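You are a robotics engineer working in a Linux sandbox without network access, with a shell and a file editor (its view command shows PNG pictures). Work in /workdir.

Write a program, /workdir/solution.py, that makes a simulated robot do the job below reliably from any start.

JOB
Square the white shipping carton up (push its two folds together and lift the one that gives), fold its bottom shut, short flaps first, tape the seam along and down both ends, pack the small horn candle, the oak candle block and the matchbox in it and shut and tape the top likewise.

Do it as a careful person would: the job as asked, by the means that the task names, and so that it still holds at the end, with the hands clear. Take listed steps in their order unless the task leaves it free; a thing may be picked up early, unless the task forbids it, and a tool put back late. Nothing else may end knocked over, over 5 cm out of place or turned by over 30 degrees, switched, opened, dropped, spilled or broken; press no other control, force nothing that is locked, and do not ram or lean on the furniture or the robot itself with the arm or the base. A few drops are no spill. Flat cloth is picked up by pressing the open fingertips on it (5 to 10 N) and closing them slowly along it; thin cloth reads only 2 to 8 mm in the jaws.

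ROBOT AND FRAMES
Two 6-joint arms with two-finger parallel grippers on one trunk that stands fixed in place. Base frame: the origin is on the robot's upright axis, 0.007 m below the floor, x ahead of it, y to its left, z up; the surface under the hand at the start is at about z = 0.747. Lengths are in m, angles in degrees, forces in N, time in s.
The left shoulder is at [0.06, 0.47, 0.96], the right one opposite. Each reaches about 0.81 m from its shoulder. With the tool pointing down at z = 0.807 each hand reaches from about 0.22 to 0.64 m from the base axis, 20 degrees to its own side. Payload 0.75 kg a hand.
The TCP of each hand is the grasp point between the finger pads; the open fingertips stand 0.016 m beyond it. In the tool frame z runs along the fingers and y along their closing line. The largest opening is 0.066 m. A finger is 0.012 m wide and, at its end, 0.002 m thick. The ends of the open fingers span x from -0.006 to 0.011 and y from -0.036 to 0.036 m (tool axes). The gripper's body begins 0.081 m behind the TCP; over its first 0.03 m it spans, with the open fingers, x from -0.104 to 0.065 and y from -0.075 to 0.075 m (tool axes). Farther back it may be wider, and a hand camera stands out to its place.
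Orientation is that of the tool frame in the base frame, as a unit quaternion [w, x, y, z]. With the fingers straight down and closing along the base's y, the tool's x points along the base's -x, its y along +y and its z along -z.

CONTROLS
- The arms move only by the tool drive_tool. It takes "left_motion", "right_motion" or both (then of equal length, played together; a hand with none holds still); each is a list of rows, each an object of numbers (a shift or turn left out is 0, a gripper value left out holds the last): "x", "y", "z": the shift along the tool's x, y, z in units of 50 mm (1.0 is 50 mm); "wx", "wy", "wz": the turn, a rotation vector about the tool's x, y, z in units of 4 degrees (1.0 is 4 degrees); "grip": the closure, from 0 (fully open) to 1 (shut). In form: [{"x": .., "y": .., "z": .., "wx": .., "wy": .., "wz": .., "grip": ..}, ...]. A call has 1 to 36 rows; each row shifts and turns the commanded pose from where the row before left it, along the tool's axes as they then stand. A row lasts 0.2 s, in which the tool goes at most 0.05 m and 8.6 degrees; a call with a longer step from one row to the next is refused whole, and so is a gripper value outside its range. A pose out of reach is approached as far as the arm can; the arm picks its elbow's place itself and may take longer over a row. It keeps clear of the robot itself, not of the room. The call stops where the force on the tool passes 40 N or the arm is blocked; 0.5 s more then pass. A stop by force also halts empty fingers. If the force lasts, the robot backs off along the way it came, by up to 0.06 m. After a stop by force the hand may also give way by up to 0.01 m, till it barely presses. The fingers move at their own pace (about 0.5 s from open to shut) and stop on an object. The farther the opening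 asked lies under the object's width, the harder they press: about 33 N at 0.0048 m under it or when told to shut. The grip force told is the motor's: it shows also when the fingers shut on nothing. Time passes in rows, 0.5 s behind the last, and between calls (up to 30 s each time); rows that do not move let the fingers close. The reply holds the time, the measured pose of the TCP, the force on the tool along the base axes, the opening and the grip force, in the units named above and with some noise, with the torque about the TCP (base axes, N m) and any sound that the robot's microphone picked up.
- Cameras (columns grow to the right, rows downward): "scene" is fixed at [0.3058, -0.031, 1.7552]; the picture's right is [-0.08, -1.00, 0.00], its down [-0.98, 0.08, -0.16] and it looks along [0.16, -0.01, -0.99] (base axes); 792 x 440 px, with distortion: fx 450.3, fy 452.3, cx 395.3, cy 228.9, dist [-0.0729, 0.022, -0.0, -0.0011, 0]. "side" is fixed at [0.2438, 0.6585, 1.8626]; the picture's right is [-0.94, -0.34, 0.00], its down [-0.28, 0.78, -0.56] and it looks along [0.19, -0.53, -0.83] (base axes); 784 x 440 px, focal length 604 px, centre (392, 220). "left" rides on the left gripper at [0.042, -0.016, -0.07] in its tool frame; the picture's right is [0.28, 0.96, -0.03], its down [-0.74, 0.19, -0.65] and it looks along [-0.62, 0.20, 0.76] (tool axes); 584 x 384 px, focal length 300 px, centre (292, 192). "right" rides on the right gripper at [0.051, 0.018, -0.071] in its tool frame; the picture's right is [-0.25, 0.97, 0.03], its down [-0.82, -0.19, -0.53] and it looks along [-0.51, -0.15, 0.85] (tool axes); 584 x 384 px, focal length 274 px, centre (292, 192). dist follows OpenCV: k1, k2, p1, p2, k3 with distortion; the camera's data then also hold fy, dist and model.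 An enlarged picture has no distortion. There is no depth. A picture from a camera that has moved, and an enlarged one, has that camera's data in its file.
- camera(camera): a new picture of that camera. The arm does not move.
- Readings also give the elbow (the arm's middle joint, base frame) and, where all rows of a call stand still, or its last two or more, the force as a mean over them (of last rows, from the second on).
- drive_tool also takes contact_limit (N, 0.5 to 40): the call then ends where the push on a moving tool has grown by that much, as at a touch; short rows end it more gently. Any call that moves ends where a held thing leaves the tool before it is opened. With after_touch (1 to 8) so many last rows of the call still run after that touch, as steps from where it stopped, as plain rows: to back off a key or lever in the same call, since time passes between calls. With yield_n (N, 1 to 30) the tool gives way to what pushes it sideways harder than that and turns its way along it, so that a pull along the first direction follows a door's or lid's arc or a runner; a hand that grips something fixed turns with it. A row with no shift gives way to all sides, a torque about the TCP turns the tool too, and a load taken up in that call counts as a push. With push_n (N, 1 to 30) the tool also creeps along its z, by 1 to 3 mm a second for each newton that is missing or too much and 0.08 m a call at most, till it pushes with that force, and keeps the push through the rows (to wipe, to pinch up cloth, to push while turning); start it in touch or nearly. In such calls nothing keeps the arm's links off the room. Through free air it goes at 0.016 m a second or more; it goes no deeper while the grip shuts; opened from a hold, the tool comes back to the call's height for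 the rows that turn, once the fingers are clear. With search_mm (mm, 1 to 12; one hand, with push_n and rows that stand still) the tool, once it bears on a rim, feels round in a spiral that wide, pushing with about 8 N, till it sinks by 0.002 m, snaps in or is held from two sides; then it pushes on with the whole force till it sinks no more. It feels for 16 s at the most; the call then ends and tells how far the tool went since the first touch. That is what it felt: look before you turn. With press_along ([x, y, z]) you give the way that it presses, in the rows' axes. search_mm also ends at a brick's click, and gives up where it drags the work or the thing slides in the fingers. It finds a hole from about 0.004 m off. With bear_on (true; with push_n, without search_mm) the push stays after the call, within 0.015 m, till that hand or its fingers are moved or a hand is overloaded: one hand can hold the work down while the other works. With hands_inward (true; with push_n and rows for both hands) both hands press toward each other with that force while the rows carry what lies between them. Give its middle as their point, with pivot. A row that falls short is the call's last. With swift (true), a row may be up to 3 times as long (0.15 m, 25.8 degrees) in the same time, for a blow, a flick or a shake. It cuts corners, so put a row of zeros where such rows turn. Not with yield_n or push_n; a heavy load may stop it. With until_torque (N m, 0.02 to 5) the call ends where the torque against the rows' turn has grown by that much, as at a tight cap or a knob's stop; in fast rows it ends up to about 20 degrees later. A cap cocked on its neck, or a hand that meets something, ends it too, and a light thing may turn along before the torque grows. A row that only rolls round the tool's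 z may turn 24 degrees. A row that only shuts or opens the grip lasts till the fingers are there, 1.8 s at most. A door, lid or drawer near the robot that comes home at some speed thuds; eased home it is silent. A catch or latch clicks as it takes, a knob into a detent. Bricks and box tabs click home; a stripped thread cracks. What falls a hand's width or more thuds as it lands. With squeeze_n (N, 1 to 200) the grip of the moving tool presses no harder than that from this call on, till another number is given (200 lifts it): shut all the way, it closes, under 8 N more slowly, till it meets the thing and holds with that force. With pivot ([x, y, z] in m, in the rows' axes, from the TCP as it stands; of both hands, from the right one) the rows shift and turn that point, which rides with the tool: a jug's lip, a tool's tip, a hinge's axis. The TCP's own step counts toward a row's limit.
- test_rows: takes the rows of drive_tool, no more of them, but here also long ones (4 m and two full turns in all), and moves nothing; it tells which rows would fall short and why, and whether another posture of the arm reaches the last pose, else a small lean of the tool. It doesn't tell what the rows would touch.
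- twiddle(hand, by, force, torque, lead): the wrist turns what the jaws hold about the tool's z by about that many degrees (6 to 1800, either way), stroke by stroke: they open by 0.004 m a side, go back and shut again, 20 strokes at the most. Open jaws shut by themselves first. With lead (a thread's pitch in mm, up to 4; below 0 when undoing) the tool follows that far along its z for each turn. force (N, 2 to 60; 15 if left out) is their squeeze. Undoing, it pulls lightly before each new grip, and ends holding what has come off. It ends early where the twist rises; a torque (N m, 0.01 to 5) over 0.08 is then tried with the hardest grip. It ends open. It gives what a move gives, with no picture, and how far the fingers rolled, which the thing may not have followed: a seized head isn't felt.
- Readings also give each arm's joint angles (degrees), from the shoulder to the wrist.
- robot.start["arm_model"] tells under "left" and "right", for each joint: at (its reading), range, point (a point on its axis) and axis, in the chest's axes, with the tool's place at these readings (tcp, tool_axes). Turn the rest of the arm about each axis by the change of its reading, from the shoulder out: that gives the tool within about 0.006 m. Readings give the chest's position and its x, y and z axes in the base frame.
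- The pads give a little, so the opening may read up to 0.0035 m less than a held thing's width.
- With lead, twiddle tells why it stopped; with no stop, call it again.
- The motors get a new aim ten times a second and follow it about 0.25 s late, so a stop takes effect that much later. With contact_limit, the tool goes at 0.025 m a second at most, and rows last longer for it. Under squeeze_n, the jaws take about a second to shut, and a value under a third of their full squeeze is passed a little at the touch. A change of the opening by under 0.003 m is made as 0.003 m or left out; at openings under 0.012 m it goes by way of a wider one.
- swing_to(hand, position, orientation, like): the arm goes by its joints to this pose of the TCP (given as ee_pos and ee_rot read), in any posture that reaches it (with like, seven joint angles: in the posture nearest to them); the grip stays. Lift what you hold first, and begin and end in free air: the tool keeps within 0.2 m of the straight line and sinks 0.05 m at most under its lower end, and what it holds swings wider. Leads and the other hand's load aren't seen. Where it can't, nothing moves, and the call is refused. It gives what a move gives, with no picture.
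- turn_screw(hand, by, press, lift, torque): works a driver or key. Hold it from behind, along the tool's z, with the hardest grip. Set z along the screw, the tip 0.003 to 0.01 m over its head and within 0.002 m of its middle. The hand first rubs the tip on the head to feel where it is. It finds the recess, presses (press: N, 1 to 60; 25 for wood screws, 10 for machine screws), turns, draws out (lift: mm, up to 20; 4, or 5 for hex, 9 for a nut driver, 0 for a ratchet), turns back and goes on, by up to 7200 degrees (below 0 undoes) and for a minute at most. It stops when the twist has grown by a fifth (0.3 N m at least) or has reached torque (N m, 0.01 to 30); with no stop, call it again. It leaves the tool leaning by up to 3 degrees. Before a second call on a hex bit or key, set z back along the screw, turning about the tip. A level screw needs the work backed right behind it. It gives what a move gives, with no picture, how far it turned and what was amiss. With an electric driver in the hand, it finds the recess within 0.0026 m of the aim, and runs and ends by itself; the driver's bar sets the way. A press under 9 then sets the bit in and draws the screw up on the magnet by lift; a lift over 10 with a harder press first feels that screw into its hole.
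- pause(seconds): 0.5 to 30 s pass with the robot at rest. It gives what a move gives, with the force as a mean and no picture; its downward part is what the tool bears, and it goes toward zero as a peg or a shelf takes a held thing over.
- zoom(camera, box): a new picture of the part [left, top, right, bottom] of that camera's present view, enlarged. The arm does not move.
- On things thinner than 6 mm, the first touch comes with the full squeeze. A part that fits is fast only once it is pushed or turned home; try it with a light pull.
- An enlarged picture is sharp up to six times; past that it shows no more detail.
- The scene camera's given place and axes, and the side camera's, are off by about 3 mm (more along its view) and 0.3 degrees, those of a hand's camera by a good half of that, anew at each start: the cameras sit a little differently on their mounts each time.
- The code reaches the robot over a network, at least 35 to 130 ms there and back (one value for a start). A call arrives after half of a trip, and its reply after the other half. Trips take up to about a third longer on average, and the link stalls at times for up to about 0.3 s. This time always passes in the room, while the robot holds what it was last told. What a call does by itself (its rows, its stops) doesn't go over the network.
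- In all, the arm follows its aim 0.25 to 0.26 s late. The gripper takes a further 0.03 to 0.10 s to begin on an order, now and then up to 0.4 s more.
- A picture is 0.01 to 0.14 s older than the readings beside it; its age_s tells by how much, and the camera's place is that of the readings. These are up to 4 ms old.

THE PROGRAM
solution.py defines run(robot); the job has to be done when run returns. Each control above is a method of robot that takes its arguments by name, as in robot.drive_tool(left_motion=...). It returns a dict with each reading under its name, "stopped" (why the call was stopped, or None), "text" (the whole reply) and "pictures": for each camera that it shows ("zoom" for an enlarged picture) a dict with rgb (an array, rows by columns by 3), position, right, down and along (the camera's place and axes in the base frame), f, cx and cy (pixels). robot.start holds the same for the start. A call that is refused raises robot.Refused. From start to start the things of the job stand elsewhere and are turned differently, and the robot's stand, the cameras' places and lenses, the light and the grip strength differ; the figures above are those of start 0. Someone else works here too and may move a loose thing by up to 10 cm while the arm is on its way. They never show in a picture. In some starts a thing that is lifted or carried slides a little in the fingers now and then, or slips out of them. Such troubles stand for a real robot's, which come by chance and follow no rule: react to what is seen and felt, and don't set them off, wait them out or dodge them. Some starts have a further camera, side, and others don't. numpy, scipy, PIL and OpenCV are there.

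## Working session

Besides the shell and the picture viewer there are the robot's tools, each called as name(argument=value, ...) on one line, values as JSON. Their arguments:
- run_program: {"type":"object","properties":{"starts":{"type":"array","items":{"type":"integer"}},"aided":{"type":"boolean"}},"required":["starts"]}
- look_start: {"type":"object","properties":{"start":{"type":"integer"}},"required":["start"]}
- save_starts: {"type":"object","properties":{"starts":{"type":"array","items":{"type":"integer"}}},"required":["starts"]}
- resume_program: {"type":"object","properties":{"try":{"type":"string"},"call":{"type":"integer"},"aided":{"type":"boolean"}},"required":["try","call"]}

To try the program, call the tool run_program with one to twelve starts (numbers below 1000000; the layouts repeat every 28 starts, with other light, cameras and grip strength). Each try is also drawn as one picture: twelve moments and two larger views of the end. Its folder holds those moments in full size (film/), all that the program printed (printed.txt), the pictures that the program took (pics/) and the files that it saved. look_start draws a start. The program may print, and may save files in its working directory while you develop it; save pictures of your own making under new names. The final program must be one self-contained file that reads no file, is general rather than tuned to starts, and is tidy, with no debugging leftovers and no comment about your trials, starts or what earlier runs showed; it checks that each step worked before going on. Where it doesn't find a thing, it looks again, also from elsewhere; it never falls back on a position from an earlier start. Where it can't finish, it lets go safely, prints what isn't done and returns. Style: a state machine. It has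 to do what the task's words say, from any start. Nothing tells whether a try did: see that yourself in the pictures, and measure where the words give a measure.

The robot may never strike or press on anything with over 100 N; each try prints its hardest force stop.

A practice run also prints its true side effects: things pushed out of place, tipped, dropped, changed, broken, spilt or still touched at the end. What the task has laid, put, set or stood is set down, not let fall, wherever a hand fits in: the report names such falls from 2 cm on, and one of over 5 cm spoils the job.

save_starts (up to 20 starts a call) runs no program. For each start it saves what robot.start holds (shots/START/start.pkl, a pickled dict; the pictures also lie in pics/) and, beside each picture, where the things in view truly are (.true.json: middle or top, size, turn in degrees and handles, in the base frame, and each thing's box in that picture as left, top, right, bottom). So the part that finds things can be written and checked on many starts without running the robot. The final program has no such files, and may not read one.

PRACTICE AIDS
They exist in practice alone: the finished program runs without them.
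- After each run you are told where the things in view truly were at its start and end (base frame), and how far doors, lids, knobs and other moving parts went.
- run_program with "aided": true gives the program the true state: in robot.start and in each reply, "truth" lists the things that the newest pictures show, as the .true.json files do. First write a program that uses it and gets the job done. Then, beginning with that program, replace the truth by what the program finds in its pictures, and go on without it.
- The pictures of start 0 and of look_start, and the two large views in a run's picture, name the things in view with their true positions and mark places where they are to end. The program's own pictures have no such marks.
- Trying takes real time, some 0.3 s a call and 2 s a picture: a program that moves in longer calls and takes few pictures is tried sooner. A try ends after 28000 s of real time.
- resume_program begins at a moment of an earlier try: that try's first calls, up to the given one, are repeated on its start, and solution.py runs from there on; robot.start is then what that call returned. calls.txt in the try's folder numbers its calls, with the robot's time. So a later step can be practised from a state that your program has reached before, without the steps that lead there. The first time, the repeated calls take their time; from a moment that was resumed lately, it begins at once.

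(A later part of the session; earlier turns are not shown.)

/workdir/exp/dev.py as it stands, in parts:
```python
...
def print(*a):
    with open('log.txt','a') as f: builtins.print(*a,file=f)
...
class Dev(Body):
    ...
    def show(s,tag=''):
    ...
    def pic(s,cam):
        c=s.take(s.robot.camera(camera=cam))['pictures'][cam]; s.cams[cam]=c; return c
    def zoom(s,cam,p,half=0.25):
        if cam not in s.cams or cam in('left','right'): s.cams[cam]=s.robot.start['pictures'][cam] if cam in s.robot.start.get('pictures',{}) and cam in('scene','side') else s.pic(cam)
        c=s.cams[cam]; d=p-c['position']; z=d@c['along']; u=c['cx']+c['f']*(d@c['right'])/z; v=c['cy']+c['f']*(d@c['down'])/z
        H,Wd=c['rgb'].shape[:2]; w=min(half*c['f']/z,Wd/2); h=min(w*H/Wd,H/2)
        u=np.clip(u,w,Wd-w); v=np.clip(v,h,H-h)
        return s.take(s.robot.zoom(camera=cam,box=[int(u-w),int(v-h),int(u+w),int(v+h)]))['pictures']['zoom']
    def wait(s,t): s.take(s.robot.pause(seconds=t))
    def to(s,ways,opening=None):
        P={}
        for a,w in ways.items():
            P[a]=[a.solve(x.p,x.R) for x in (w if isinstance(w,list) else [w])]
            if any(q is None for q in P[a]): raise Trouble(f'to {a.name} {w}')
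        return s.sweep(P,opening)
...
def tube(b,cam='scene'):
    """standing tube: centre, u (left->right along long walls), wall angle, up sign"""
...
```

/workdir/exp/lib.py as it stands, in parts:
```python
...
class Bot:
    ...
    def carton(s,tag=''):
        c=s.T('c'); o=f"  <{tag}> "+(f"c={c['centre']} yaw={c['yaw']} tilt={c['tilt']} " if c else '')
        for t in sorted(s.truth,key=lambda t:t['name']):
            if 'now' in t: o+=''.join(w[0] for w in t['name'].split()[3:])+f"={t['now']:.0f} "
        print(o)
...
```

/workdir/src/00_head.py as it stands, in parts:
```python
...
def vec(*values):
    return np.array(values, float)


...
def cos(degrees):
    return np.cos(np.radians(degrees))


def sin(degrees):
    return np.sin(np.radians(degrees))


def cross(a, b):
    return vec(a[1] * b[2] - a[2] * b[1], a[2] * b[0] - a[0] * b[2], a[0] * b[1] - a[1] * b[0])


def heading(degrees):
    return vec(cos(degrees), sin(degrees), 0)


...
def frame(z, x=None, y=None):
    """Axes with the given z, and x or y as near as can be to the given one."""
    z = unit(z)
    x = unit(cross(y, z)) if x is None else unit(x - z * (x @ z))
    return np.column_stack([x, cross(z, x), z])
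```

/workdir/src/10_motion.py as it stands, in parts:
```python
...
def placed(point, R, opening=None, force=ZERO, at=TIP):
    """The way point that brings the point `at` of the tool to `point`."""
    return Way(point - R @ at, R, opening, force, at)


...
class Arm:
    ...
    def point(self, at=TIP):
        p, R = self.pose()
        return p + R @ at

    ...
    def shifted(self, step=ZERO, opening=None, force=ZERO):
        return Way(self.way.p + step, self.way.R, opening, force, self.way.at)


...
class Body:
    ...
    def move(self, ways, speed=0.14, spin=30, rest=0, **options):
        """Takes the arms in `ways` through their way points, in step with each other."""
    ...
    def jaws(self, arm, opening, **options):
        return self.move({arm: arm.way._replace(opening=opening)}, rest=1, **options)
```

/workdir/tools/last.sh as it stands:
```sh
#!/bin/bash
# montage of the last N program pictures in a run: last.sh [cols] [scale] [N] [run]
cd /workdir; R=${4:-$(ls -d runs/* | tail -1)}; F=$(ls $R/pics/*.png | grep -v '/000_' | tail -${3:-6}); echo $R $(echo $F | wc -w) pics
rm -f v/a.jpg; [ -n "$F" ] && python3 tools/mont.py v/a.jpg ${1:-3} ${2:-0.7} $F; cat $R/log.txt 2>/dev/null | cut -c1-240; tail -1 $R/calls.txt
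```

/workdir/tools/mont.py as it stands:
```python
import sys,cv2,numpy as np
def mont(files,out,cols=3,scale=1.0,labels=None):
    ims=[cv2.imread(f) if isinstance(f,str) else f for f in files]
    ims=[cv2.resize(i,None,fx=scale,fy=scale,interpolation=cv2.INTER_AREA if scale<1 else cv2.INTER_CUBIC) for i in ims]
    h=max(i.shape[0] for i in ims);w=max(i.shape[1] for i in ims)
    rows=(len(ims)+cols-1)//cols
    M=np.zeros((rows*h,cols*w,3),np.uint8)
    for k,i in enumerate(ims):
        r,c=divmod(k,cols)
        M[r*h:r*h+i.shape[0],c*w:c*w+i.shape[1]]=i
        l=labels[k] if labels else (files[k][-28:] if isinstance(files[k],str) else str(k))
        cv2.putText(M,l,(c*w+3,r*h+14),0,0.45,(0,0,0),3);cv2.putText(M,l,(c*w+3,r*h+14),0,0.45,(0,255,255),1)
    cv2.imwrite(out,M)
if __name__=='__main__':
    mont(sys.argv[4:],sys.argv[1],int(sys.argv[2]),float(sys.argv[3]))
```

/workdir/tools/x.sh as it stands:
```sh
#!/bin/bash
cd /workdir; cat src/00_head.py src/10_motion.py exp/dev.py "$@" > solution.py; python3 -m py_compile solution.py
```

View /workdir/v/a.jpg

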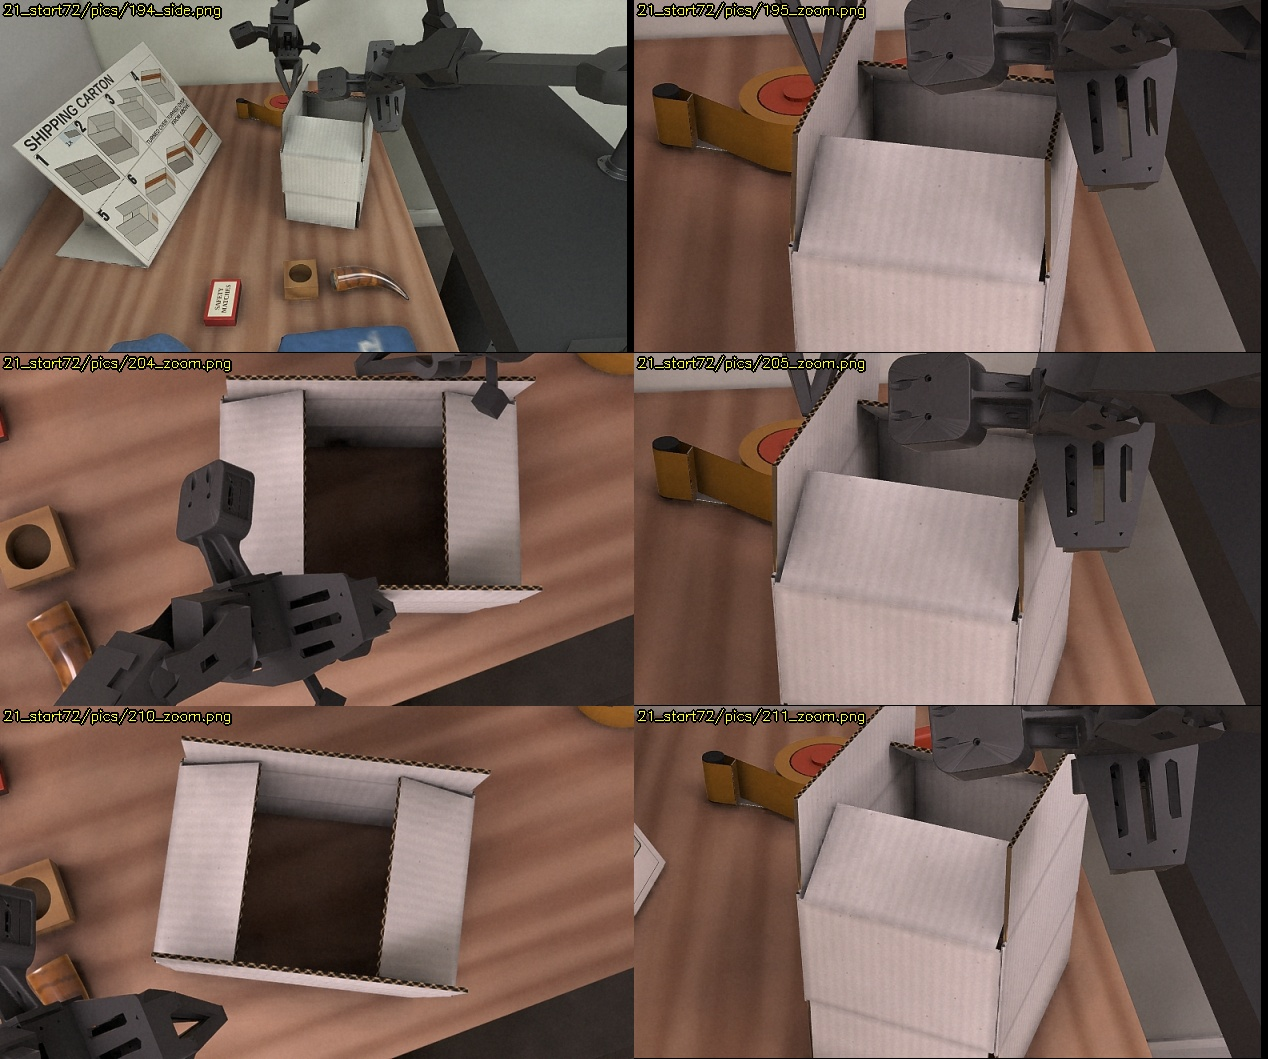

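```bash
cd /workdir
cat > exp/f9.py <<'E'
def main(robot):
    b=Dev(robot,resume='020'); L,Rr=b.arms; L.bias*=0; Rr.bias*=0; b.show('start')
    c,u,th=tube(b); a=cross(Z,u); T=vec(.004,0,.016)
    def ways(f,r=.035,up=0,F=0):
        W={}
        for h in b.arms:
            o=u*h.sign; H=c+o*.11+Z*.0465+a*.008; d=Z*cos(f)-o*sin(f); n=o*cos(f)+Z*sin(f)
            W[h]=placed(H+d*r+n*.005+Z*up,frame(-Z-o*sin(8)+a*sin(8),x=-a),0,at=T,force=-n*F)
        return W
    def seq(fs,**k): return {h:[ways(f,**k)[h] for f in fs] for h in b.arms}
    b.move(ways(30,up=.03)); b.move(ways(30)); b.pic('scene')
    for g,hold in((115,0),(130,0),(145,0),(145,20)):
        b.move(seq([70,90,110,g],F=7),speed=.05); b.show(f'f{g}')
        if hold: b.zoom('scene',c,.25); b.wait(hold); b.show('held')
        b.move(seq([100,70,45]),speed=.05); b.show('rel')
    b.move(ways(30,up=.08)); b.wait(10); b.zoom('scene',c,.25); b.show('end')
E
tools/x.sh exp/f9.py
```

```text
(no output)
```

resume_program(try="020_start72", call=146, aided=true)

```text
start 72: the program ran to its end; ended at 359 s after 18 calls; force stops 0; side effects: none; picture: runs/022_start72/film.png
truly, at the start (base frame, m): white shipping carton middle [0.413, -0.042, 0.749], turned -86.0 degrees; small horn candle middle [0.347, 0.204, 0.761], turned 101.0 degrees; white shipping carton inside top [0.369, -0.044, 0.826], turned -86.0 degrees; oak candle block middle [0.468, 0.191, 0.767], turned 91.0 degrees; matchbox middle [0.601, 0.223, 0.758], turned -92.0 degrees; white shipping carton left bottom flap middle [0.326, -0.012, 0.756], turned to 0.0 degrees (shut 90.0, open 0.0); white shipping carton front bottom flap middle [0.325, -0.047, 0.749], turned to 0.0 degrees (shut 90.0, open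 0.0); folded blue t-shirt middle [0.407, 0.388, 0.779], turned -87.0 degrees; white shipping carton back bottom flap middle [0.334, -0.197, 0.759], turned to 0.0 degrees (shut 90.0, open 0.0); white shipping carton left wall middle [0.411, -0.007, 0.756], turned to 2.0 degrees (shut 90.0, open 0.0); folded blue t-shirt middle [0.417, 0.392, 0.758], turned -90.0 degrees; white shipping carton back wall middle [0.423, -0.191, 0.759], turned to 178.0 degrees (shut 90.0, open 0.0); white shipping carton left top flap middle [0.496, -0.001, 0.756], turned to 0.0 degrees (shut 90.0, open 0.0); white shipping carton front top flap middle [0.502, -0.036, 0.749], turned to 0.0 degrees (shut 90.0, open 0.0); white shipping carton back top flap middle [0.512, -0.185, 0.759], turned to 0.0 degrees (shut 90.0, open 0.0)
truly, at the end (base frame, m): white shipping carton middle [0.32, -0.052, 0.874], turned -86.0 degrees; small horn candle middle [0.347, 0.204, 0.761], turned 101.0 degrees; white shipping carton inside top [0.396, -0.046, 0.919], turned -86.0 degrees; oak candle block middle [0.468, 0.191, 0.767], turned 91.0 degrees; matchbox middle [0.601, 0.223, 0.758], turned -92.0 degrees; white shipping carton left bottom flap middle [0.389, 0.024, 0.921], turned to 90.0 degrees (shut 90.0, open 0.0); white shipping carton right bottom flap middle [0.403, -0.122, 0.921], turned to 90.1 degrees (shut 90.0, open 0.0); white shipping carton back bottom flap middle [0.473, -0.046, 0.963], turned to 0.2 degrees (shut 90.0, open 0.0); white shipping carton front bottom flap middle [0.319, -0.052, 0.963], turned to -0.4 degrees (shut 90.0, open 0.0); white shipping carton left wall middle [0.388, 0.063, 0.874], turned to 87.6 degrees (shut 90.0, open 0.0); white shipping carton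 right wall middle [0.405, -0.161, 0.874], turned to 87.6 degrees (shut 90.0, open 0.0); white shipping carton back wall middle [0.473, -0.046, 0.874], turned to 92.4 degrees (shut 90.0, open 0.0); white shipping carton left top flap middle [0.388, 0.063, 0.789], turned to -1.1 degrees (shut 90.0, open 0.0); white shipping carton right top flap middle [0.405, -0.16, 0.789], turned to 0.9 degrees (shut 90.0, open 0.0); white shipping carton back top flap middle [0.472, -0.046, 0.785], turned to 1.8 degrees (shut 90.0, open 0.0); white shipping carton front top flap middle [0.319, -0.052, 0.785], turned to -0.3 degrees (shut 90.0, open 0.0)
truly, parts that move: white shipping carton left bottom flap turns from 90 (shut) to 0 (open) degrees: 0 at the start, 0 to 148 on the way, 90 at the end; white shipping carton front bottom flap turns from 90 (shut) to 0 (open) degrees: 0 at the start, -0.4 to 0 on the way, -0.4 at the end; white shipping carton back bottom flap turns from 90 (shut) to 0 (open) degrees: 0 at the start, 0 to 0.3 on the way, 0.2 at the end; white shipping carton left wall turns from 90 (shut) to 0 (open) degrees: 2 at the start, 2 to 88.1 on the way, 87.6 at the end; white shipping carton back wall turns from 90 (shut) to 0 (open) degrees: 178 at the start, 91.9 to 178 on the way, 92.4 at the end; white shipping carton left top flap turns from 90 (shut) to 0 (open) degrees: 0 at the start, -1.2 to 0 on the way, -1.1 at the end; white shipping carton front top flap turns from 90 (shut) to 0 (open) degrees: 0 at the start, -1.7 to 0.4 on the way, -0.3 at the end; white shipping carton back top flap turns from 90 (shut) to 0 (open) degrees: 0 at the start, 0 to 3.6 on the way, 1.8 at the end
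```

```bash
cd /workdir && tools/last.sh 2 0.8 2
```

```text
runs/022_start72 2 pics
[start] t=306.9 L e=[ 1 -1 -5] r=0.4 F=[-5  4 -5] w=0 R e=[-3  4  3] r=0.9 F=[ 0  0 -4] w=0 | c=[0.316, -0.051, 0.874] -86 90 btf=1 lbf=53 ltf=-1 lw=88 rbf=55 
[f115] t=311.6 L e=[1 4 1] r=0.7 F=[ 1 -2  9] w=0 R e=[ 2 -5 -2] r=0.7 F=[ 0  1 10] w=0 | c=[0.319, -0.051, 0.874] -86 90 btf=3 ftf=-2 lbf=113 ltf=-1 lw=88 rbf=120 
[rel] t=313.4 L e=[-2 -1  1] r=0.2 F=[  9 -13   2] w=0 R e=[-1 -1 -2] r=0.4 F=[ 5  6 -3] w=0 | c=[0.317, -0.051, 0.874] -86 90 btf=2 lbf=58 ltf=-1 lw=88 rbf=61 
[f130] t=315.6 L e=[1 3 0] r=0.5 F=[  7 -12   3] w=0 R e=[ 3 -4 -2] r=0.8 F=[0 3 7] w=0 | c=[0.32, -0.05, 0.874] -85 90 btf=3 ftf=-2 lbf=128 ltf=-1 lw=87 rbf=135 
[rel] t=317.4 L e=[ 0 -1  0] r=0.3 F=[ 10 -14   2] w=0 R e=[ 1  0 -2] r=0.2 F=[ 8  7 -1] w=0 | c=[0.317, -0.05, 0.874] -85 90 btf=2 lbf=66 ltf=-1 lw=87 rbf=69 
[f145] t=319.8 L e=[0 4 0] r=0.5 F=[  8 -13   4] w=0 R e=[ 1 -4 -3] r=0.6 F=[1 8 6] w=0 | c=[0.318, -0.051, 0.874] -86 90 btf=2 lbf=146 ltf=-1 lw=88 rbf=149 
[rel] t=321.8 L e=[-1 -1  0] r=0.4 F=[ 10 -15   1] w=0 R e=[0 0 0] r=0.2 F=[8 8 0] w=0 | c=[0.317, -0.051, 0.874] -86 90 btf=1 lbf=75 ltf=-1 lw=88 rbf=77 
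[f145] t=324.1 L e=[ 0  3 -2] r=0.7 F=[  7 -14   3] w=0 R e=[ 1 -4 -1] r=1.1 F=[1 5 5] w=0 | c=[0.321, -0.052, 0.874] -86 90 btf=4 ftf=-1 lbf=147 ltf=-1 lw=88 rbf=147 
[held] t=344.8 L e=[ 0  3 -2] r=0.8 F=[  6 -12   3] w=0 R e=[ 1 -5 -2] r=1.2 F=[0 5 6] w=0 | c=[0.321, -0.052, 0.874] -86 90 btf=4 ftf=-1 lbf=148 ltf=-1 lw=88 rbf=149 
[rel] t=346.8 L e=[-1 -1  0] r=0.5 F=[  9 -15   1] w=0 R e=[-2 -2 -2] r=0.5 F=[ 1  2 -2] w=0 | c=[0.32, -0.052, 0.874] -86 90 btf=2 lbf=90 ltf=-1 lw=88 rbf=90 
[end] t=358.5 L e=[ 0  1 -4] r=0.5 F=[-8  8 -6] w=0 R e=[-2 -1  0] r=0.5 F=[-1  1 -5] w=0 | c=[0.32, -0.052, 0.874] -86 90 btf=2 lbf=90 ltf=-1 lw=88 rbf=90 
164 358.6 s zoom
```

```bash
cd /workdir
cat > exp/f10.py <<'E'
def main(robot):
    b=Dev(robot,resume='022'); L,Rr=b.arms; L.bias*=0; Rr.bias*=0; b.show('start')
    c,u,th=tube(b); a=cross(Z,u)
    def way(h,f,r=.062,up=0,w=.03,F=0):
        o=a*h.sign; H=c+o*.075+Z*.0505+u*h.sign*.05; d=Z*cos(f)-o*sin(f); n=o*cos(f)+Z*sin(f)
        R=frame(-Z*cos(35)-u*h.sign*sin(35),x=u*h.sign); at=vec(.008,np.sign(R[:,1]@o)*max(w,.004)/2,.016)
        return placed(H+d*r+n*.004+Z*up,R,w,at=at,force=-Z*F)
    b.move({h:h.shifted(u*h.sign*.06+Z*.03) for h in b.arms})
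    b.move({h:way(h,0,up=.04) for h in b.arms}); b.move({h:way(h,-10,up=.03) for h in b.arms}); b.move({h:way(h,-10) for h in b.arms}); b.show('pre')
    b.move({Rr:way(Rr,0,w=0)},rest=1); b.pic('scene')
    for f in(10,30,60,90): b.move({L:[way(L,x,F=x/90*4) for x in(f-10,f)]},speed=.05); b.show(f'L{f}')
    b.move({L:way(L,90,r=.04,F=10)}); b.show('back')
    b.move({Rr:way(Rr,0)},rest=1)
    for f in(10,30,60,90): b.move({Rr:[way(Rr,x,F=x/90*4) for x in(f-10,f)]},speed=.05); b.show(f'R{f}')
    b.zoom('scene',c,.25); b.wait(15); b.show('held')
    b.move({h:h.shifted(Z*.08) for h in b.arms},speed=.06); b.zoom('scene',c,.25); b.show('rel')
    g=b.things['red tape gun']; G=vec(*g['centre']); e1=heading(g['yaw']); e2=cross(e1,Z)
    P=G-e1*.052+e2*.017-Z*.006; R=frame(-Z,x=-e1)
    b.to({Rr:placed(P+Z*.2,R,at=M),L:L.shifted(Y*.15+Z*.04)},.05); b.move({Rr:placed(P,R,at=M)}); b.jaws(Rr,0); b.show('gripped'); b.pic('scene'); print(b.things['red tape gun'])
    b.move({Rr:Rr.shifted(Z*.1)},speed=.06); b.pic('scene'); b.show('lifted'); print(b.things['red tape gun'],Rr.point(M))
    b.move({Rr:Rr.shifted(Z*.15)},speed=.06);b.move({Rr:Rr.shifted(-Z*.02)},speed=.06); b.pic('scene'); b.show('lifted'); print(b.things['red tape gun'],Rr.point(M))
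    b.wait(10); print(b.things['red tape gun'],Rr.point(M))
    b.zoom('scene',G+e1*.12+e2*.04+Z*.23,.09); b.zoom('side',G+e1*.12+e2*.04+Z*.23,.09)
E
tools/x.sh exp/f10.py
```

```text
(no output)
```

resume_program(try="022_start72", call=164, aided=true)

```text
start 72: the program ran to its end; ended at 422 s after 35 calls; force stops 0; side effects: order gun is still touched; picture: runs/023_start72/film.png
truly, at the start (base frame, m): white shipping carton middle [0.413, -0.042, 0.749], turned -86.0 degrees; small horn candle middle [0.347, 0.204, 0.761], turned 101.0 degrees; white shipping carton inside top [0.369, -0.044, 0.826], turned -86.0 degrees; oak candle block middle [0.468, 0.191, 0.767], turned 91.0 degrees; matchbox middle [0.601, 0.223, 0.758], turned -92.0 degrees; white shipping carton left bottom flap middle [0.326, -0.012, 0.756], turned to 0.0 degrees (shut 90.0, open 0.0); white shipping carton front bottom flap middle [0.325, -0.047, 0.749], turned to 0.0 degrees (shut 90.0, open 0.0); folded blue t-shirt middle [0.407, 0.388, 0.779], turned -87.0 degrees; white shipping carton back bottom flap middle [0.334, -0.197, 0.759], turned to 0.0 degrees (shut 90.0, open 0.0); white shipping carton left wall middle [0.411, -0.007, 0.756], turned to 2.0 degrees (shut 90.0, open 0.0); folded blue t-shirt middle [0.417, 0.392, 0.758], turned -90.0 degrees; white shipping carton back wall middle [0.423, -0.191, 0.759], turned to 178.0 degrees (shut 90.0, open 0.0); white shipping carton left top flap middle [0.496, -0.001, 0.756], turned to 0.0 degrees (shut 90.0, open 0.0); white shipping carton front top flap middle [0.502, -0.036, 0.749], turned to 0.0 degrees (shut 90.0, open 0.0); white shipping carton back top flap middle [0.512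, -0.185, 0.759], turned to 0.0 degrees (shut 90.0, open 0.0)
truly, at the end (base frame, m): white shipping carton middle [0.345, -0.032, 0.874], turned -113.0 degrees; small horn candle middle [0.347, 0.204, 0.761], turned 101.0 degrees; white shipping carton inside top [0.415, -0.062, 0.919], turned -113.0 degrees; oak candle block middle [0.468, 0.191, 0.767], turned 91.0 degrees; matchbox middle [0.601, 0.223, 0.758], turned -92.0 degrees; red tape gun middle [0.466, -0.415, 0.971], turned 24.0 degrees; white shipping carton front bottom flap middle [0.345, -0.032, 0.963], turned to 0.2 degrees (shut 90.0, open 0.0); white shipping carton left bottom flap middle [0.446, 0.006, 0.921], turned to 89.7 degrees (shut 90.0, open 0.0); white shipping carton left wall middle [0.46, 0.042, 0.874], turned to 90.9 degrees (shut 90.0, open 0.0); white shipping carton back bottom flap middle [0.459, -0.078, 0.948], turned to 53.1 degrees (shut 90.0, open 0.0); white shipping carton left top flap middle [0.461, 0.042, 0.789], turned to -1.1 degrees (shut 90.0, open 0.0); white shipping carton right bottom flap middle [0.386, -0.128, 0.921], turned to 89.8 degrees (shut 90.0, open 0.0); white shipping carton right wall middle [0.371, -0.164, 0.874], turned to 90.9 degrees (shut 90.0, open 0.0); white shipping carton back wall middle [0.487, -0.091, 0.874], turned to 89.1 degrees (shut 90.0, open 0.0); white shipping carton front top flap middle [0.344, -0.031, 0.785], turned to -0.9 degrees (shut 90.0, open 0.0); white shipping carton right top flap middle [0.371, -0.163, 0.789], turned to 0.9 degrees (shut 90.0, open 0.0)
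truly, parts that move: white shipping carton left bottom flap turns from 90 (shut) to 0 (open) degrees: 0 at the start, 0 to 148 on the way, 89.7 at the end; white shipping carton front bottom flap turns from 90 (shut) to 0 (open) degrees: 0 at the start, -4.3 to 10.7 on the way, 0.2 at the end; white shipping carton back bottom flap turns from 90 (shut) to 0 (open) degrees: 0 at the start, 0 to 90.2 on the way, 53.1 at the end; white shipping carton left wall turns from 90 (shut) to 0 (open) degrees: 2 at the start, 2 to 92.4 on the way, 90.9 at the end; white shipping carton back wall turns from 90 (shut) to 0 (open) degrees: 178 at the start, 87.6 to 178 on the way, 89.1 at the end; white shipping carton left top flap turns from 90 (shut) to 0 (open) degrees: 0 at the start, -1.2 to 0 on the way, -1.1 at the end; white shipping carton front top flap turns from 90 (shut) to 0 (open) degrees: 0 at the start, -5.6 to 0.4 on the way, -0.9 at the end; white shipping carton back top flap turns from 90 (shut) to 0 (open) degrees: 0 at the start, -2 to 3.6 on the way, -0.2 at the end
```

```bash
cd /workdir && tools/last.sh 3 0.7 9
```

```text
runs/023_start72 9 pics
[start] t=358.6 L e=[ 0  1 -4] r=0.5 F=[-8  8 -6] w=0 R e=[-2 -1  1] r=0.5 F=[ 0  1 -4] w=0 | c=[0.32, -0.052, 0.874] -86 90 btf=2 lbf=90 ltf=-1 lw=88 rbf=90 
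[pre] t=365.4 L e=[ 0 -1  0] r=0.4 F=[ 1 -2  4] w=30 R e=[3 0 2] r=0.3 F=[1 0 4] w=30 | c=[0.32, -0.052, 0.874] -86 90 btf=2 lbf=90 ltf=-1 lw=88 rbf=90 
[L10] t=367.9 L e=[-5 -1 -2] r=0.7 F=[-9 10 -2] w=30 R e=[ 3 -3  0] r=0.4 F=[-12  -7   0] w=2 | c=[0.322, -0.053, 0.874] -86 90 fbf=1 lbf=90 ltf=-1 lw=88 rbf=90 
[L30] t=369.2 L e=[-13  -5   1] r=1.2 F=[-11   9   0] w=30 R e=[ 7 -7  0] r=0.9 F=[-10  -6   0] w=2 | c=[0.329, -0.055, 0.874] -88 90 btf=1 fbf=7 lbf=90 ltf=-1 lw=88 rbf=90 
[L60] t=370.8 L e=[-23 -14   3] r=2.2 F=[-14   8   5] w=31 R e=[ 13 -12   0] r=1.8 F=[-6 -7 -1] w=3 | c=[0.339, -0.058, 0.874] -91 90 bbf=3 btf=1 fbf=11 ftf=-2 lbf=90 ltf=-1 lw=91 rbf=90 
[L90] t=372.4 L e=[-29 -18   3] r=3.3 F=[-6 -3 12] w=31 R e=[ 17 -15   0] r=2.4 F=[-6 -6  0] w=3 | c=[0.348, -0.06, 0.874] -93 90 bbf=5 btf=1 fbf=5 ftf=-6 lbf=90 ltf=-1 lw=92 rbf=90 
[back] t=373.4 L e=[-13  -8   4] r=1.7 F=[  4 -10  11] w=30 R e=[ 16 -13   2] r=2.2 F=[-2 -3  1] w=3 | c=[0.345, -0.054, 0.876] -92 90 bbf=4 btf=-2 fbf=3 ftf=-1 lbf=90 ltf=-1 lw=89 rbf=90 
[R10] t=375.5 L e=[-16  -7   3] r=2.1 F=[-2 -3 12] w=31 R e=[ 13 -11  -3] r=1.6 F=[17  6  0] w=30 | c=[0.339, -0.053, 0.876] -95 89 bbf=9 fbf=1 ftf=-2 lbf=90 ltf=-1 lw=90 rbf=90 
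[R30] t=376.9 L e=[-20  -8   3] r=2.6 F=[-2 -3 13] w=32 R e=[ 19 -15   0] r=2.7 F=[18  4  2] w=31 | c=[0.333, -0.053, 0.875] -100 90 bbf=14 fbf=-3 ftf=-4 lbf=90 ltf=-1 lw=92 rbf=90 
[R60] t=378.4 L e=[-20  -8   3] r=2.8 F=[-2 -4 13] w=31 R e=[ 15 -11   6] r=2.1 F=[12  4  6] w=30 | c=[0.332, -0.053, 0.875] -101 90 bbf=48 fbf=-4 ftf=-4 lbf=90 ltf=-1 lw=92 rbf=90 
[R90] t=380.0 L e=[-20  -8   3] r=2.8 F=[-2 -4 12] w=31 R e=[11 -8  1] r=1.3 F=[ 4 -2  8] w=30 | c=[0.332, -0.053, 0.875] -101 90 bbf=90 fbf=-4 ftf=-4 lbf=90 ltf=-1 lw=92 rbf=90 
[held] t=395.7 L e=[-20  -8   3] r=2.7 F=[-2 -5 11] w=31 R e=[11 -8  1] r=1.3 F=[ 4 -2  8] w=30 | c=[0.332, -0.053, 0.875] -101 90 bbf=90 fbf=-4 ftf=-4 lbf=90 ltf=-1 lw=92 rbf=90 
[rel] t=397.6 L e=[-6 -1 -3] r=0.7 F=[ 2 -3 -4] w=30 R e=[ 0  0 -1] r=0.4 F=[ 0  0 -5] w=30 | c=[0.345, -0.032, 0.874] -113 90 bbf=53 lbf=90 ltf=-1 lw=91 rbf=90 
[gripped] t=404.0 L e=[ 0 -1  0] r=0.3 F=[ 9 -8  3] w=50 R e=[ 1 -1  0] r=0.2 F=[1 0 4] w=22 | c=[0.345, -0.032, 0.874] -113 90 bbf=53 lbf=90 ltf=-1 lw=91 rbf=90 
{'name': 'red tape gun', 'centre': [0.469, -0.414, 0.777], 'size': [0.307, 0.125, 0.058], 'yaw': 24.0, 'tilt': 0, 'foot_top_z': [0.748, 0.806], 'handles': [[0.39, -0.468, 0.777]], 'at': 404.0}
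[lifted] t=406.5 L e=[ 0 -1  0] r=0.3 F=[10 -7  3] w=50 R e=[-3 -2 -5] r=1.2 F=[  1   0 -10] w=22 | c=[0.345, -0.032, 0.874] -113 90 bbf=53 lbf=90 ltf=-1 lw=91 rbf=90 
{'name': 'red tape gun', 'centre': [0.466, -0.415, 0.844], 'size': [0.307, 0.125, 0.058], 'yaw': 24.0, 'tilt': 29, 'foot_top_z': [0.744, 0.944], 'handles': [[0.398, -0.464, 0.89]], 'at': 406.5} [ 0.4253 -0.4516  0.8661]
[lifted] t=410.7 L e=[ 0 -1  0] r=0.3 F=[ 8 -8  3] w=50 R e=[-1 -2 -2] r=1.0 F=[ 0 -1 -1] w=22 | c=[0.345, -0.032, 0.874] -113 90 bbf=53 lbf=90 ltf=-1 lw=91 rbf=90 
{'name': 'red tape gun', 'centre': [0.466, -0.415, 0.972], 'size': [0.307, 0.125, 0.058], 'yaw': 24.0, 'tilt': 35, 'foot_top_z': [0.86, 1.084], 'handles': [[0.403, -0.462, 1.026]], 'at': 410.7} [ 0.4271 -0.4513  0.9995]
{'name': 'red tape gun', 'centre': [0.466, -0.415, 0.971], 'size': [0.307, 0.125, 0.058], 'yaw': 24.0, 'tilt': 35, 'foot_top_z': [0.859, 1.084], 'handles': [[0.403, -0.462, 1.025]], 'at': 421.3} [ 0.4273 -0.4514  0.9987]
199 421.5 s zoom
```

View /workdir/v/a.jpg

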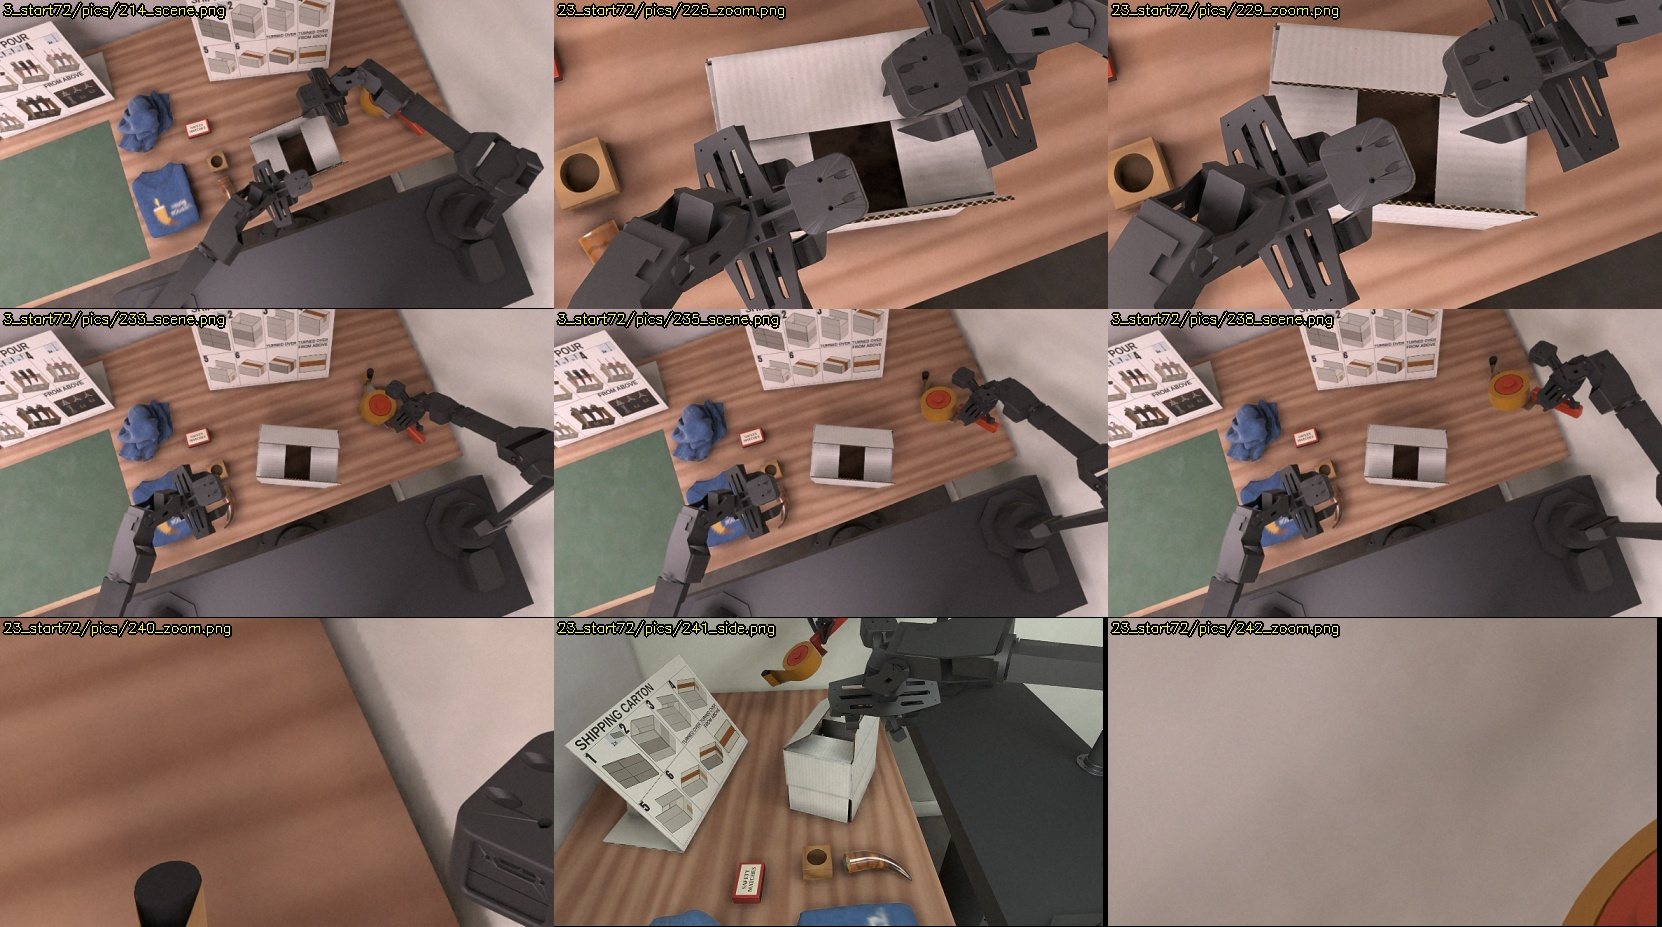

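```bash
cd /workdir
cat >> exp/dev.py <<'E'
def gunframe(b,cam='scene'):
    if cam: b.pic(cam)
    g=b.things['red tape gun']; G=vec(*g['centre']); e1=heading(g['yaw']); return G,e1,cross(e1,Z)
def gs(b):
    g=b.things['red tape gun']; return f"gun {g['centre']} yaw {g['yaw']} tilt {g['tilt']} h {g['handles'][0]}"+('' if g['at']>=b.clock else ' OLD')
E
cat > exp/f11.py <<'E'
def main(robot):
    b=Dev(robot,16); L,Rr=b.arms; T=vec(.004,0,.016)
    b.to({L:L.shifted(Y*.2)})
    for x,z,tau in[(-42,13,0),(-42,26,0),(-42,4,0),(-33,14,20),(-33,18,32),(-26,7,25)]:
        G,e1,e2=gunframe(b)
        P=G+e1*x/1e3+e2*.017+Z*(z-29)/1e3; R=frame(-Z*cos(tau)+e1*sin(tau),x=-e1)
        b.to({Rr:placed(P+Z*.1,R,at=T)},.05); b.move({Rr:placed(P,R,at=T)},speed=.08); b.jaws(Rr,0); b.show(f'grip {x} {z} {tau}')
        b.move({Rr:Rr.shifted(Z*.15)},speed=.06); b.pic('scene'); print(gs(b),Rr.width,Rr.squeeze,b.reply['right_ft_torque']); b.wait(4); print(gs(b))
        b.move({Rr:Rr.shifted(-Z*.147)},speed=.06); b.jaws(Rr,.05); b.move({Rr:Rr.shifted(Z*.1)}); print(gs(b))
E
tools/x.sh exp/f11.py
```

```text
(no output)
```

run_program(starts=[72], aided=true)

```text
start 72: the program ran to its end; ended at 4 s after 4 calls; force stops 0; side effects: none; picture: runs/024_start72/film.png
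truly, at the start (base frame, m): white shipping carton middle [0.413, -0.042, 0.749], turned -86.0 degrees; small horn candle middle [0.347, 0.204, 0.761], turned 101.0 degrees; white shipping carton inside top [0.369, -0.044, 0.826], turned -86.0 degrees; oak candle block middle [0.468, 0.191, 0.767], turned 91.0 degrees; matchbox middle [0.601, 0.223, 0.758], turned -92.0 degrees; white shipping carton left bottom flap middle [0.326, -0.012, 0.756], turned to 0.0 degrees (shut 90.0, open 0.0); white shipping carton front bottom flap middle [0.325, -0.047, 0.749], turned to 0.0 degrees (shut 90.0, open 0.0); folded blue t-shirt middle [0.407, 0.388, 0.779], turned -87.0 degrees; white shipping carton back bottom flap middle [0.334, -0.197, 0.759], turned to 0.0 degrees (shut 90.0, open 0.0); white shipping carton left wall middle [0.411, -0.007, 0.756], turned to 2.0 degrees (shut 90.0, open 0.0); folded blue t-shirt middle [0.417, 0.392, 0.758], turned -90.0 degrees; white shipping carton back wall middle [0.423, -0.191, 0.759], turned to 178.0 degrees (shut 90.0, open 0.0); white shipping carton left top flap middle [0.496, -0.001, 0.756], turned to 0.0 degrees (shut 90.0, open 0.0); white shipping carton front top flap middle [0.502, -0.036, 0.749], turned to 0.0 degrees (shut 90.0, open 0.0); white shipping carton back top flap middle [0.512, -0.185, 0.759], turned to 0.0 degrees (shut 90.0, open 0.0)
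truly, at the end (base frame, m): white shipping carton middle [0.413, -0.042, 0.749], turned -86.0 degrees; small horn candle middle [0.347, 0.204, 0.761], turned 101.0 degrees; white shipping carton inside top [0.369, -0.044, 0.826], turned -86.0 degrees; oak candle block middle [0.468, 0.191, 0.767], turned 91.0 degrees; matchbox middle [0.601, 0.223, 0.758], turned -92.0 degrees; folded blue t-shirt middle [0.407, 0.388, 0.779], turned -87.0 degrees; folded blue t-shirt middle [0.417, 0.392, 0.758], turned -90.0 degrees; white shipping carton left bottom flap middle [0.326, -0.012, 0.756], turned to 0.0 degrees (shut 90.0, open 0.0); white shipping carton front bottom flap middle [0.325, -0.047, 0.749], turned to 0.0 degrees (shut 90.0, open 0.0); white shipping carton back bottom flap middle [0.334, -0.197, 0.759], turned to 0.0 degrees (shut 90.0, open 0.0); white shipping carton left wall middle [0.411, -0.007, 0.756], turned to 2.0 degrees (shut 90.0, open 0.0); white shipping carton back wall middle [0.423, -0.191, 0.759], turned to 178.0 degrees (shut 90.0, open 0.0); white shipping carton left top flap middle [0.496, -0.001, 0.756], turned to 0.0 degrees (shut 90.0, open 0.0); white shipping carton front top flap middle [0.502, -0.036, 0.749], turned to 0.0 degrees (shut 90.0, open 0.0); white shipping carton back top flap middle [0.512, -0.185, 0.759], turned to 0.0 degrees (shut 90.0, open 0.0); blue t-shirt middle [0.684, 0.384, 0.779], its own corners (two of the hem, then the upper outer ends) [[0.763, 0.391, 0.749], [0.691, 0.381, 0.749], [0.632, 0.482, 0.749], [0.74, 0.309, 0.749]], the middle of its top edge [0.6, 0.405, 0.753], 20% lying open
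truly, parts that move: white shipping carton left bottom flap turns from 90 (shut) to 0 (open) degrees: 0 at the start, 0 to 0 on the way, 0 at the end; white shipping carton front bottom flap turns from 90 (shut) to 0 (open) degrees: 0 at the start, 0 to 0 on the way, 0 at the end; white shipping carton back bottom flap turns from 90 (shut) to 0 (open) degrees: 0 at the start, 0 to 0 on the way, 0 at the end; white shipping carton left wall turns from 90 (shut) to 0 (open) degrees: 2 at the start, 2 to 2 on the way, 2 at the end; white shipping carton back wall turns from 90 (shut) to 0 (open) degrees: 178 at the start, 178 to 178 on the way, 178 at the end; white shipping carton left top flap turns from 90 (shut) to 0 (open) degrees: 0 at the start, 0 to 0 on the way, 0 at the end; white shipping carton front top flap turns from 90 (shut) to 0 (open) degrees: 0 at the start, 0 to 0 on the way, 0 at the end; white shipping carton back top flap turns from 90 (shut) to 0 (open) degrees: 0 at the start, 0 to 0 on the way, 0 at the end
```

```bash
cd /workdir && tools/last.sh 3 0.7 1
```

```text
runs/024_start72 1 pics
Traceback (most recent call last):
  File "solution.py", line 403, in run
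    try: main(robot)
         ~~~~^^^^^^^
  File "solution.py", line 423, in main
    G,e1,e2=gunframe(b)
            ~~~~~~~~^^^
  File "solution.py", line 416, in gunframe
    g=b.things['red tape gun']; G=vec(*g['centre']); e1=heading(g['yaw']); return G,e1,cross(e1,Z)
      ~~~~~~~~^^^^^^^^^^^^^^^^
KeyError: 'red tape gun'

4 3.6 s camera
```

```bash
cd /workdir && sed -i 's/b.to({L:L.shifted(Y\*.2)})/b.to({L:L.shifted(Y*.2),Rr:Way(vec(.42,-.44,.99),frame(-Z,y=Y))})/' exp/f11.py && tools/x.sh exp/f11.py
```

```text
(no output)
```

run_program(starts=[72], aided=true)

```text
start 72: the program ran to its end; ended at 13 s after 9 calls; force stops 0; side effects: order gun is still touched; order gun does not stay where it was left; picture: runs/025_start72/film.png
truly, at the start (base frame, m): white shipping carton middle [0.413, -0.042, 0.749], turned -86.0 degrees; small horn candle middle [0.347, 0.204, 0.761], turned 101.0 degrees; white shipping carton inside top [0.369, -0.044, 0.826], turned -86.0 degrees; oak candle block middle [0.468, 0.191, 0.767], turned 91.0 degrees; matchbox middle [0.601, 0.223, 0.758], turned -92.0 degrees; white shipping carton left bottom flap middle [0.326, -0.012, 0.756], turned to 0.0 degrees (shut 90.0, open 0.0); white shipping carton front bottom flap middle [0.325, -0.047, 0.749], turned to 0.0 degrees (shut 90.0, open 0.0); folded blue t-shirt middle [0.407, 0.388, 0.779], turned -87.0 degrees; white shipping carton back bottom flap middle [0.334, -0.197, 0.759], turned to 0.0 degrees (shut 90.0, open 0.0); white shipping carton left wall middle [0.411, -0.007, 0.756], turned to 2.0 degrees (shut 90.0, open 0.0); folded blue t-shirt middle [0.417, 0.392, 0.758], turned -90.0 degrees; white shipping carton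 back wall middle [0.423, -0.191, 0.759], turned to 178.0 degrees (shut 90.0, open 0.0); white shipping carton left top flap middle [0.496, -0.001, 0.756], turned to 0.0 degrees (shut 90.0, open 0.0); white shipping carton front top flap middle [0.502, -0.036, 0.749], turned to 0.0 degrees (shut 90.0, open 0.0); white shipping carton back top flap middle [0.512, -0.185, 0.759], turned to 0.0 degrees (shut 90.0, open 0.0)
truly, at the end (base frame, m): white shipping carton middle [0.413, -0.042, 0.749], turned -86.0 degrees; small horn candle middle [0.347, 0.204, 0.761], turned 101.0 degrees; white shipping carton inside top [0.369, -0.044, 0.826], turned -86.0 degrees; oak candle block middle [0.468, 0.191, 0.767], turned 91.0 degrees; matchbox middle [0.601, 0.223, 0.758], turned -92.0 degrees; red tape gun middle [0.469, -0.413, 0.91], turned 24.0 degrees; folded blue t-shirt middle [0.407, 0.388, 0.779], turned -87.0 degrees; white shipping carton right wall middle [0.425, -0.226, 0.752], turned to 2.0 degrees (shut 90.0, open 0.0); white shipping carton right bottom flap middle [0.341, -0.232, 0.752], turned to -0.0 degrees (shut 90.0, open 0.0); folded blue t-shirt middle [0.417, 0.392, 0.758], turned -90.0 degrees; white shipping carton back wall middle [0.423, -0.191, 0.759], turned to 178.0 degrees (shut 90.0, open 0.0); white shipping carton back bottom flap middle [0.334, -0.197, 0.759], turned to 0.0 degrees (shut 90.0, open 0.0); white shipping carton back top flap middle [0.512, -0.185, 0.759], turned to 0.0 degrees (shut 90.0, open 0.0); blue t-shirt middle [0.684, 0.384, 0.779], its own corners (two of the hem, then the upper outer ends) [[0.763, 0.391, 0.749], [0.691, 0.381, 0.749], [0.632, 0.482, 0.749], [0.74, 0.309, 0.749]], the middle of its top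 edge [0.6, 0.405, 0.753], 20% lying open; white shipping carton front bottom flap middle [0.325, -0.047, 0.749], turned to 0.0 degrees (shut 90.0, open 0.0); white shipping carton front top flap middle [0.502, -0.036, 0.749], turned to 0.0 degrees (shut 90.0, open 0.0)
truly, parts that move: white shipping carton left bottom flap turns from 90 (shut) to 0 (open) degrees: 0 at the start, 0 to 0 on the way, 0 at the end; white shipping carton front bottom flap turns from 90 (shut) to 0 (open) degrees: 0 at the start, 0 to 0 on the way, 0 at the end; white shipping carton back bottom flap turns from 90 (shut) to 0 (open) degrees: 0 at the start, 0 to 0 on the way, 0 at the end; white shipping carton left wall turns from 90 (shut) to 0 (open) degrees: 2 at the start, 2 to 2 on the way, 2 at the end; white shipping carton back wall turns from 90 (shut) to 0 (open) degrees: 178 at the start, 178 to 178 on the way, 178 at the end; white shipping carton left top flap turns from 90 (shut) to 0 (open) degrees: 0 at the start, 0 to 0 on the way, 0 at the end; white shipping carton front top flap turns from 90 (shut) to 0 (open) degrees: 0 at the start, 0 to 0 on the way, 0 at the end; white shipping carton back top flap turns from 90 (shut) to 0 (open) degrees: 0 at the start, 0 to 0 on the way, 0 at the end
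```

```bash
cd /workdir && tools/last.sh 3 0.7 1
```

```text
runs/025_start72 1 pics
[grip -42 13 0] t=9.7 L e=[1 0 0] r=0.4 F=[ 9 -2  4] w=66 R e=[-3  0 -2] r=0.2 F=[0 2 4] w=22 | c=[0.413, -0.042, 0.749] -86 0 lw=2 
Traceback (most recent call last):
  File "solution.py", line 403, in run
    try: main(robot)
         ~~~~^^^^^^^
  File "solution.py", line 426, in main
    b.move({Rr:Rr.shifted(Z*.15)},speed=.06); b.pic('scene'); print(gs(b),Rr.width,Rr.squeeze,b.reply['right_ft_torque']); b.wait(4); print(gs(b))
                                                                                              ~~~~~~~^^^^^^^^^^^^^^^^^^^
KeyError: 'right_ft_torque'

9 12.9 s camera
```

```bash
cd /workdir && sed -i "s/,b.reply\['right_ft_torque'\]//" exp/f11.py && tools/x.sh exp/f11.py
```

```text
(no output)
```

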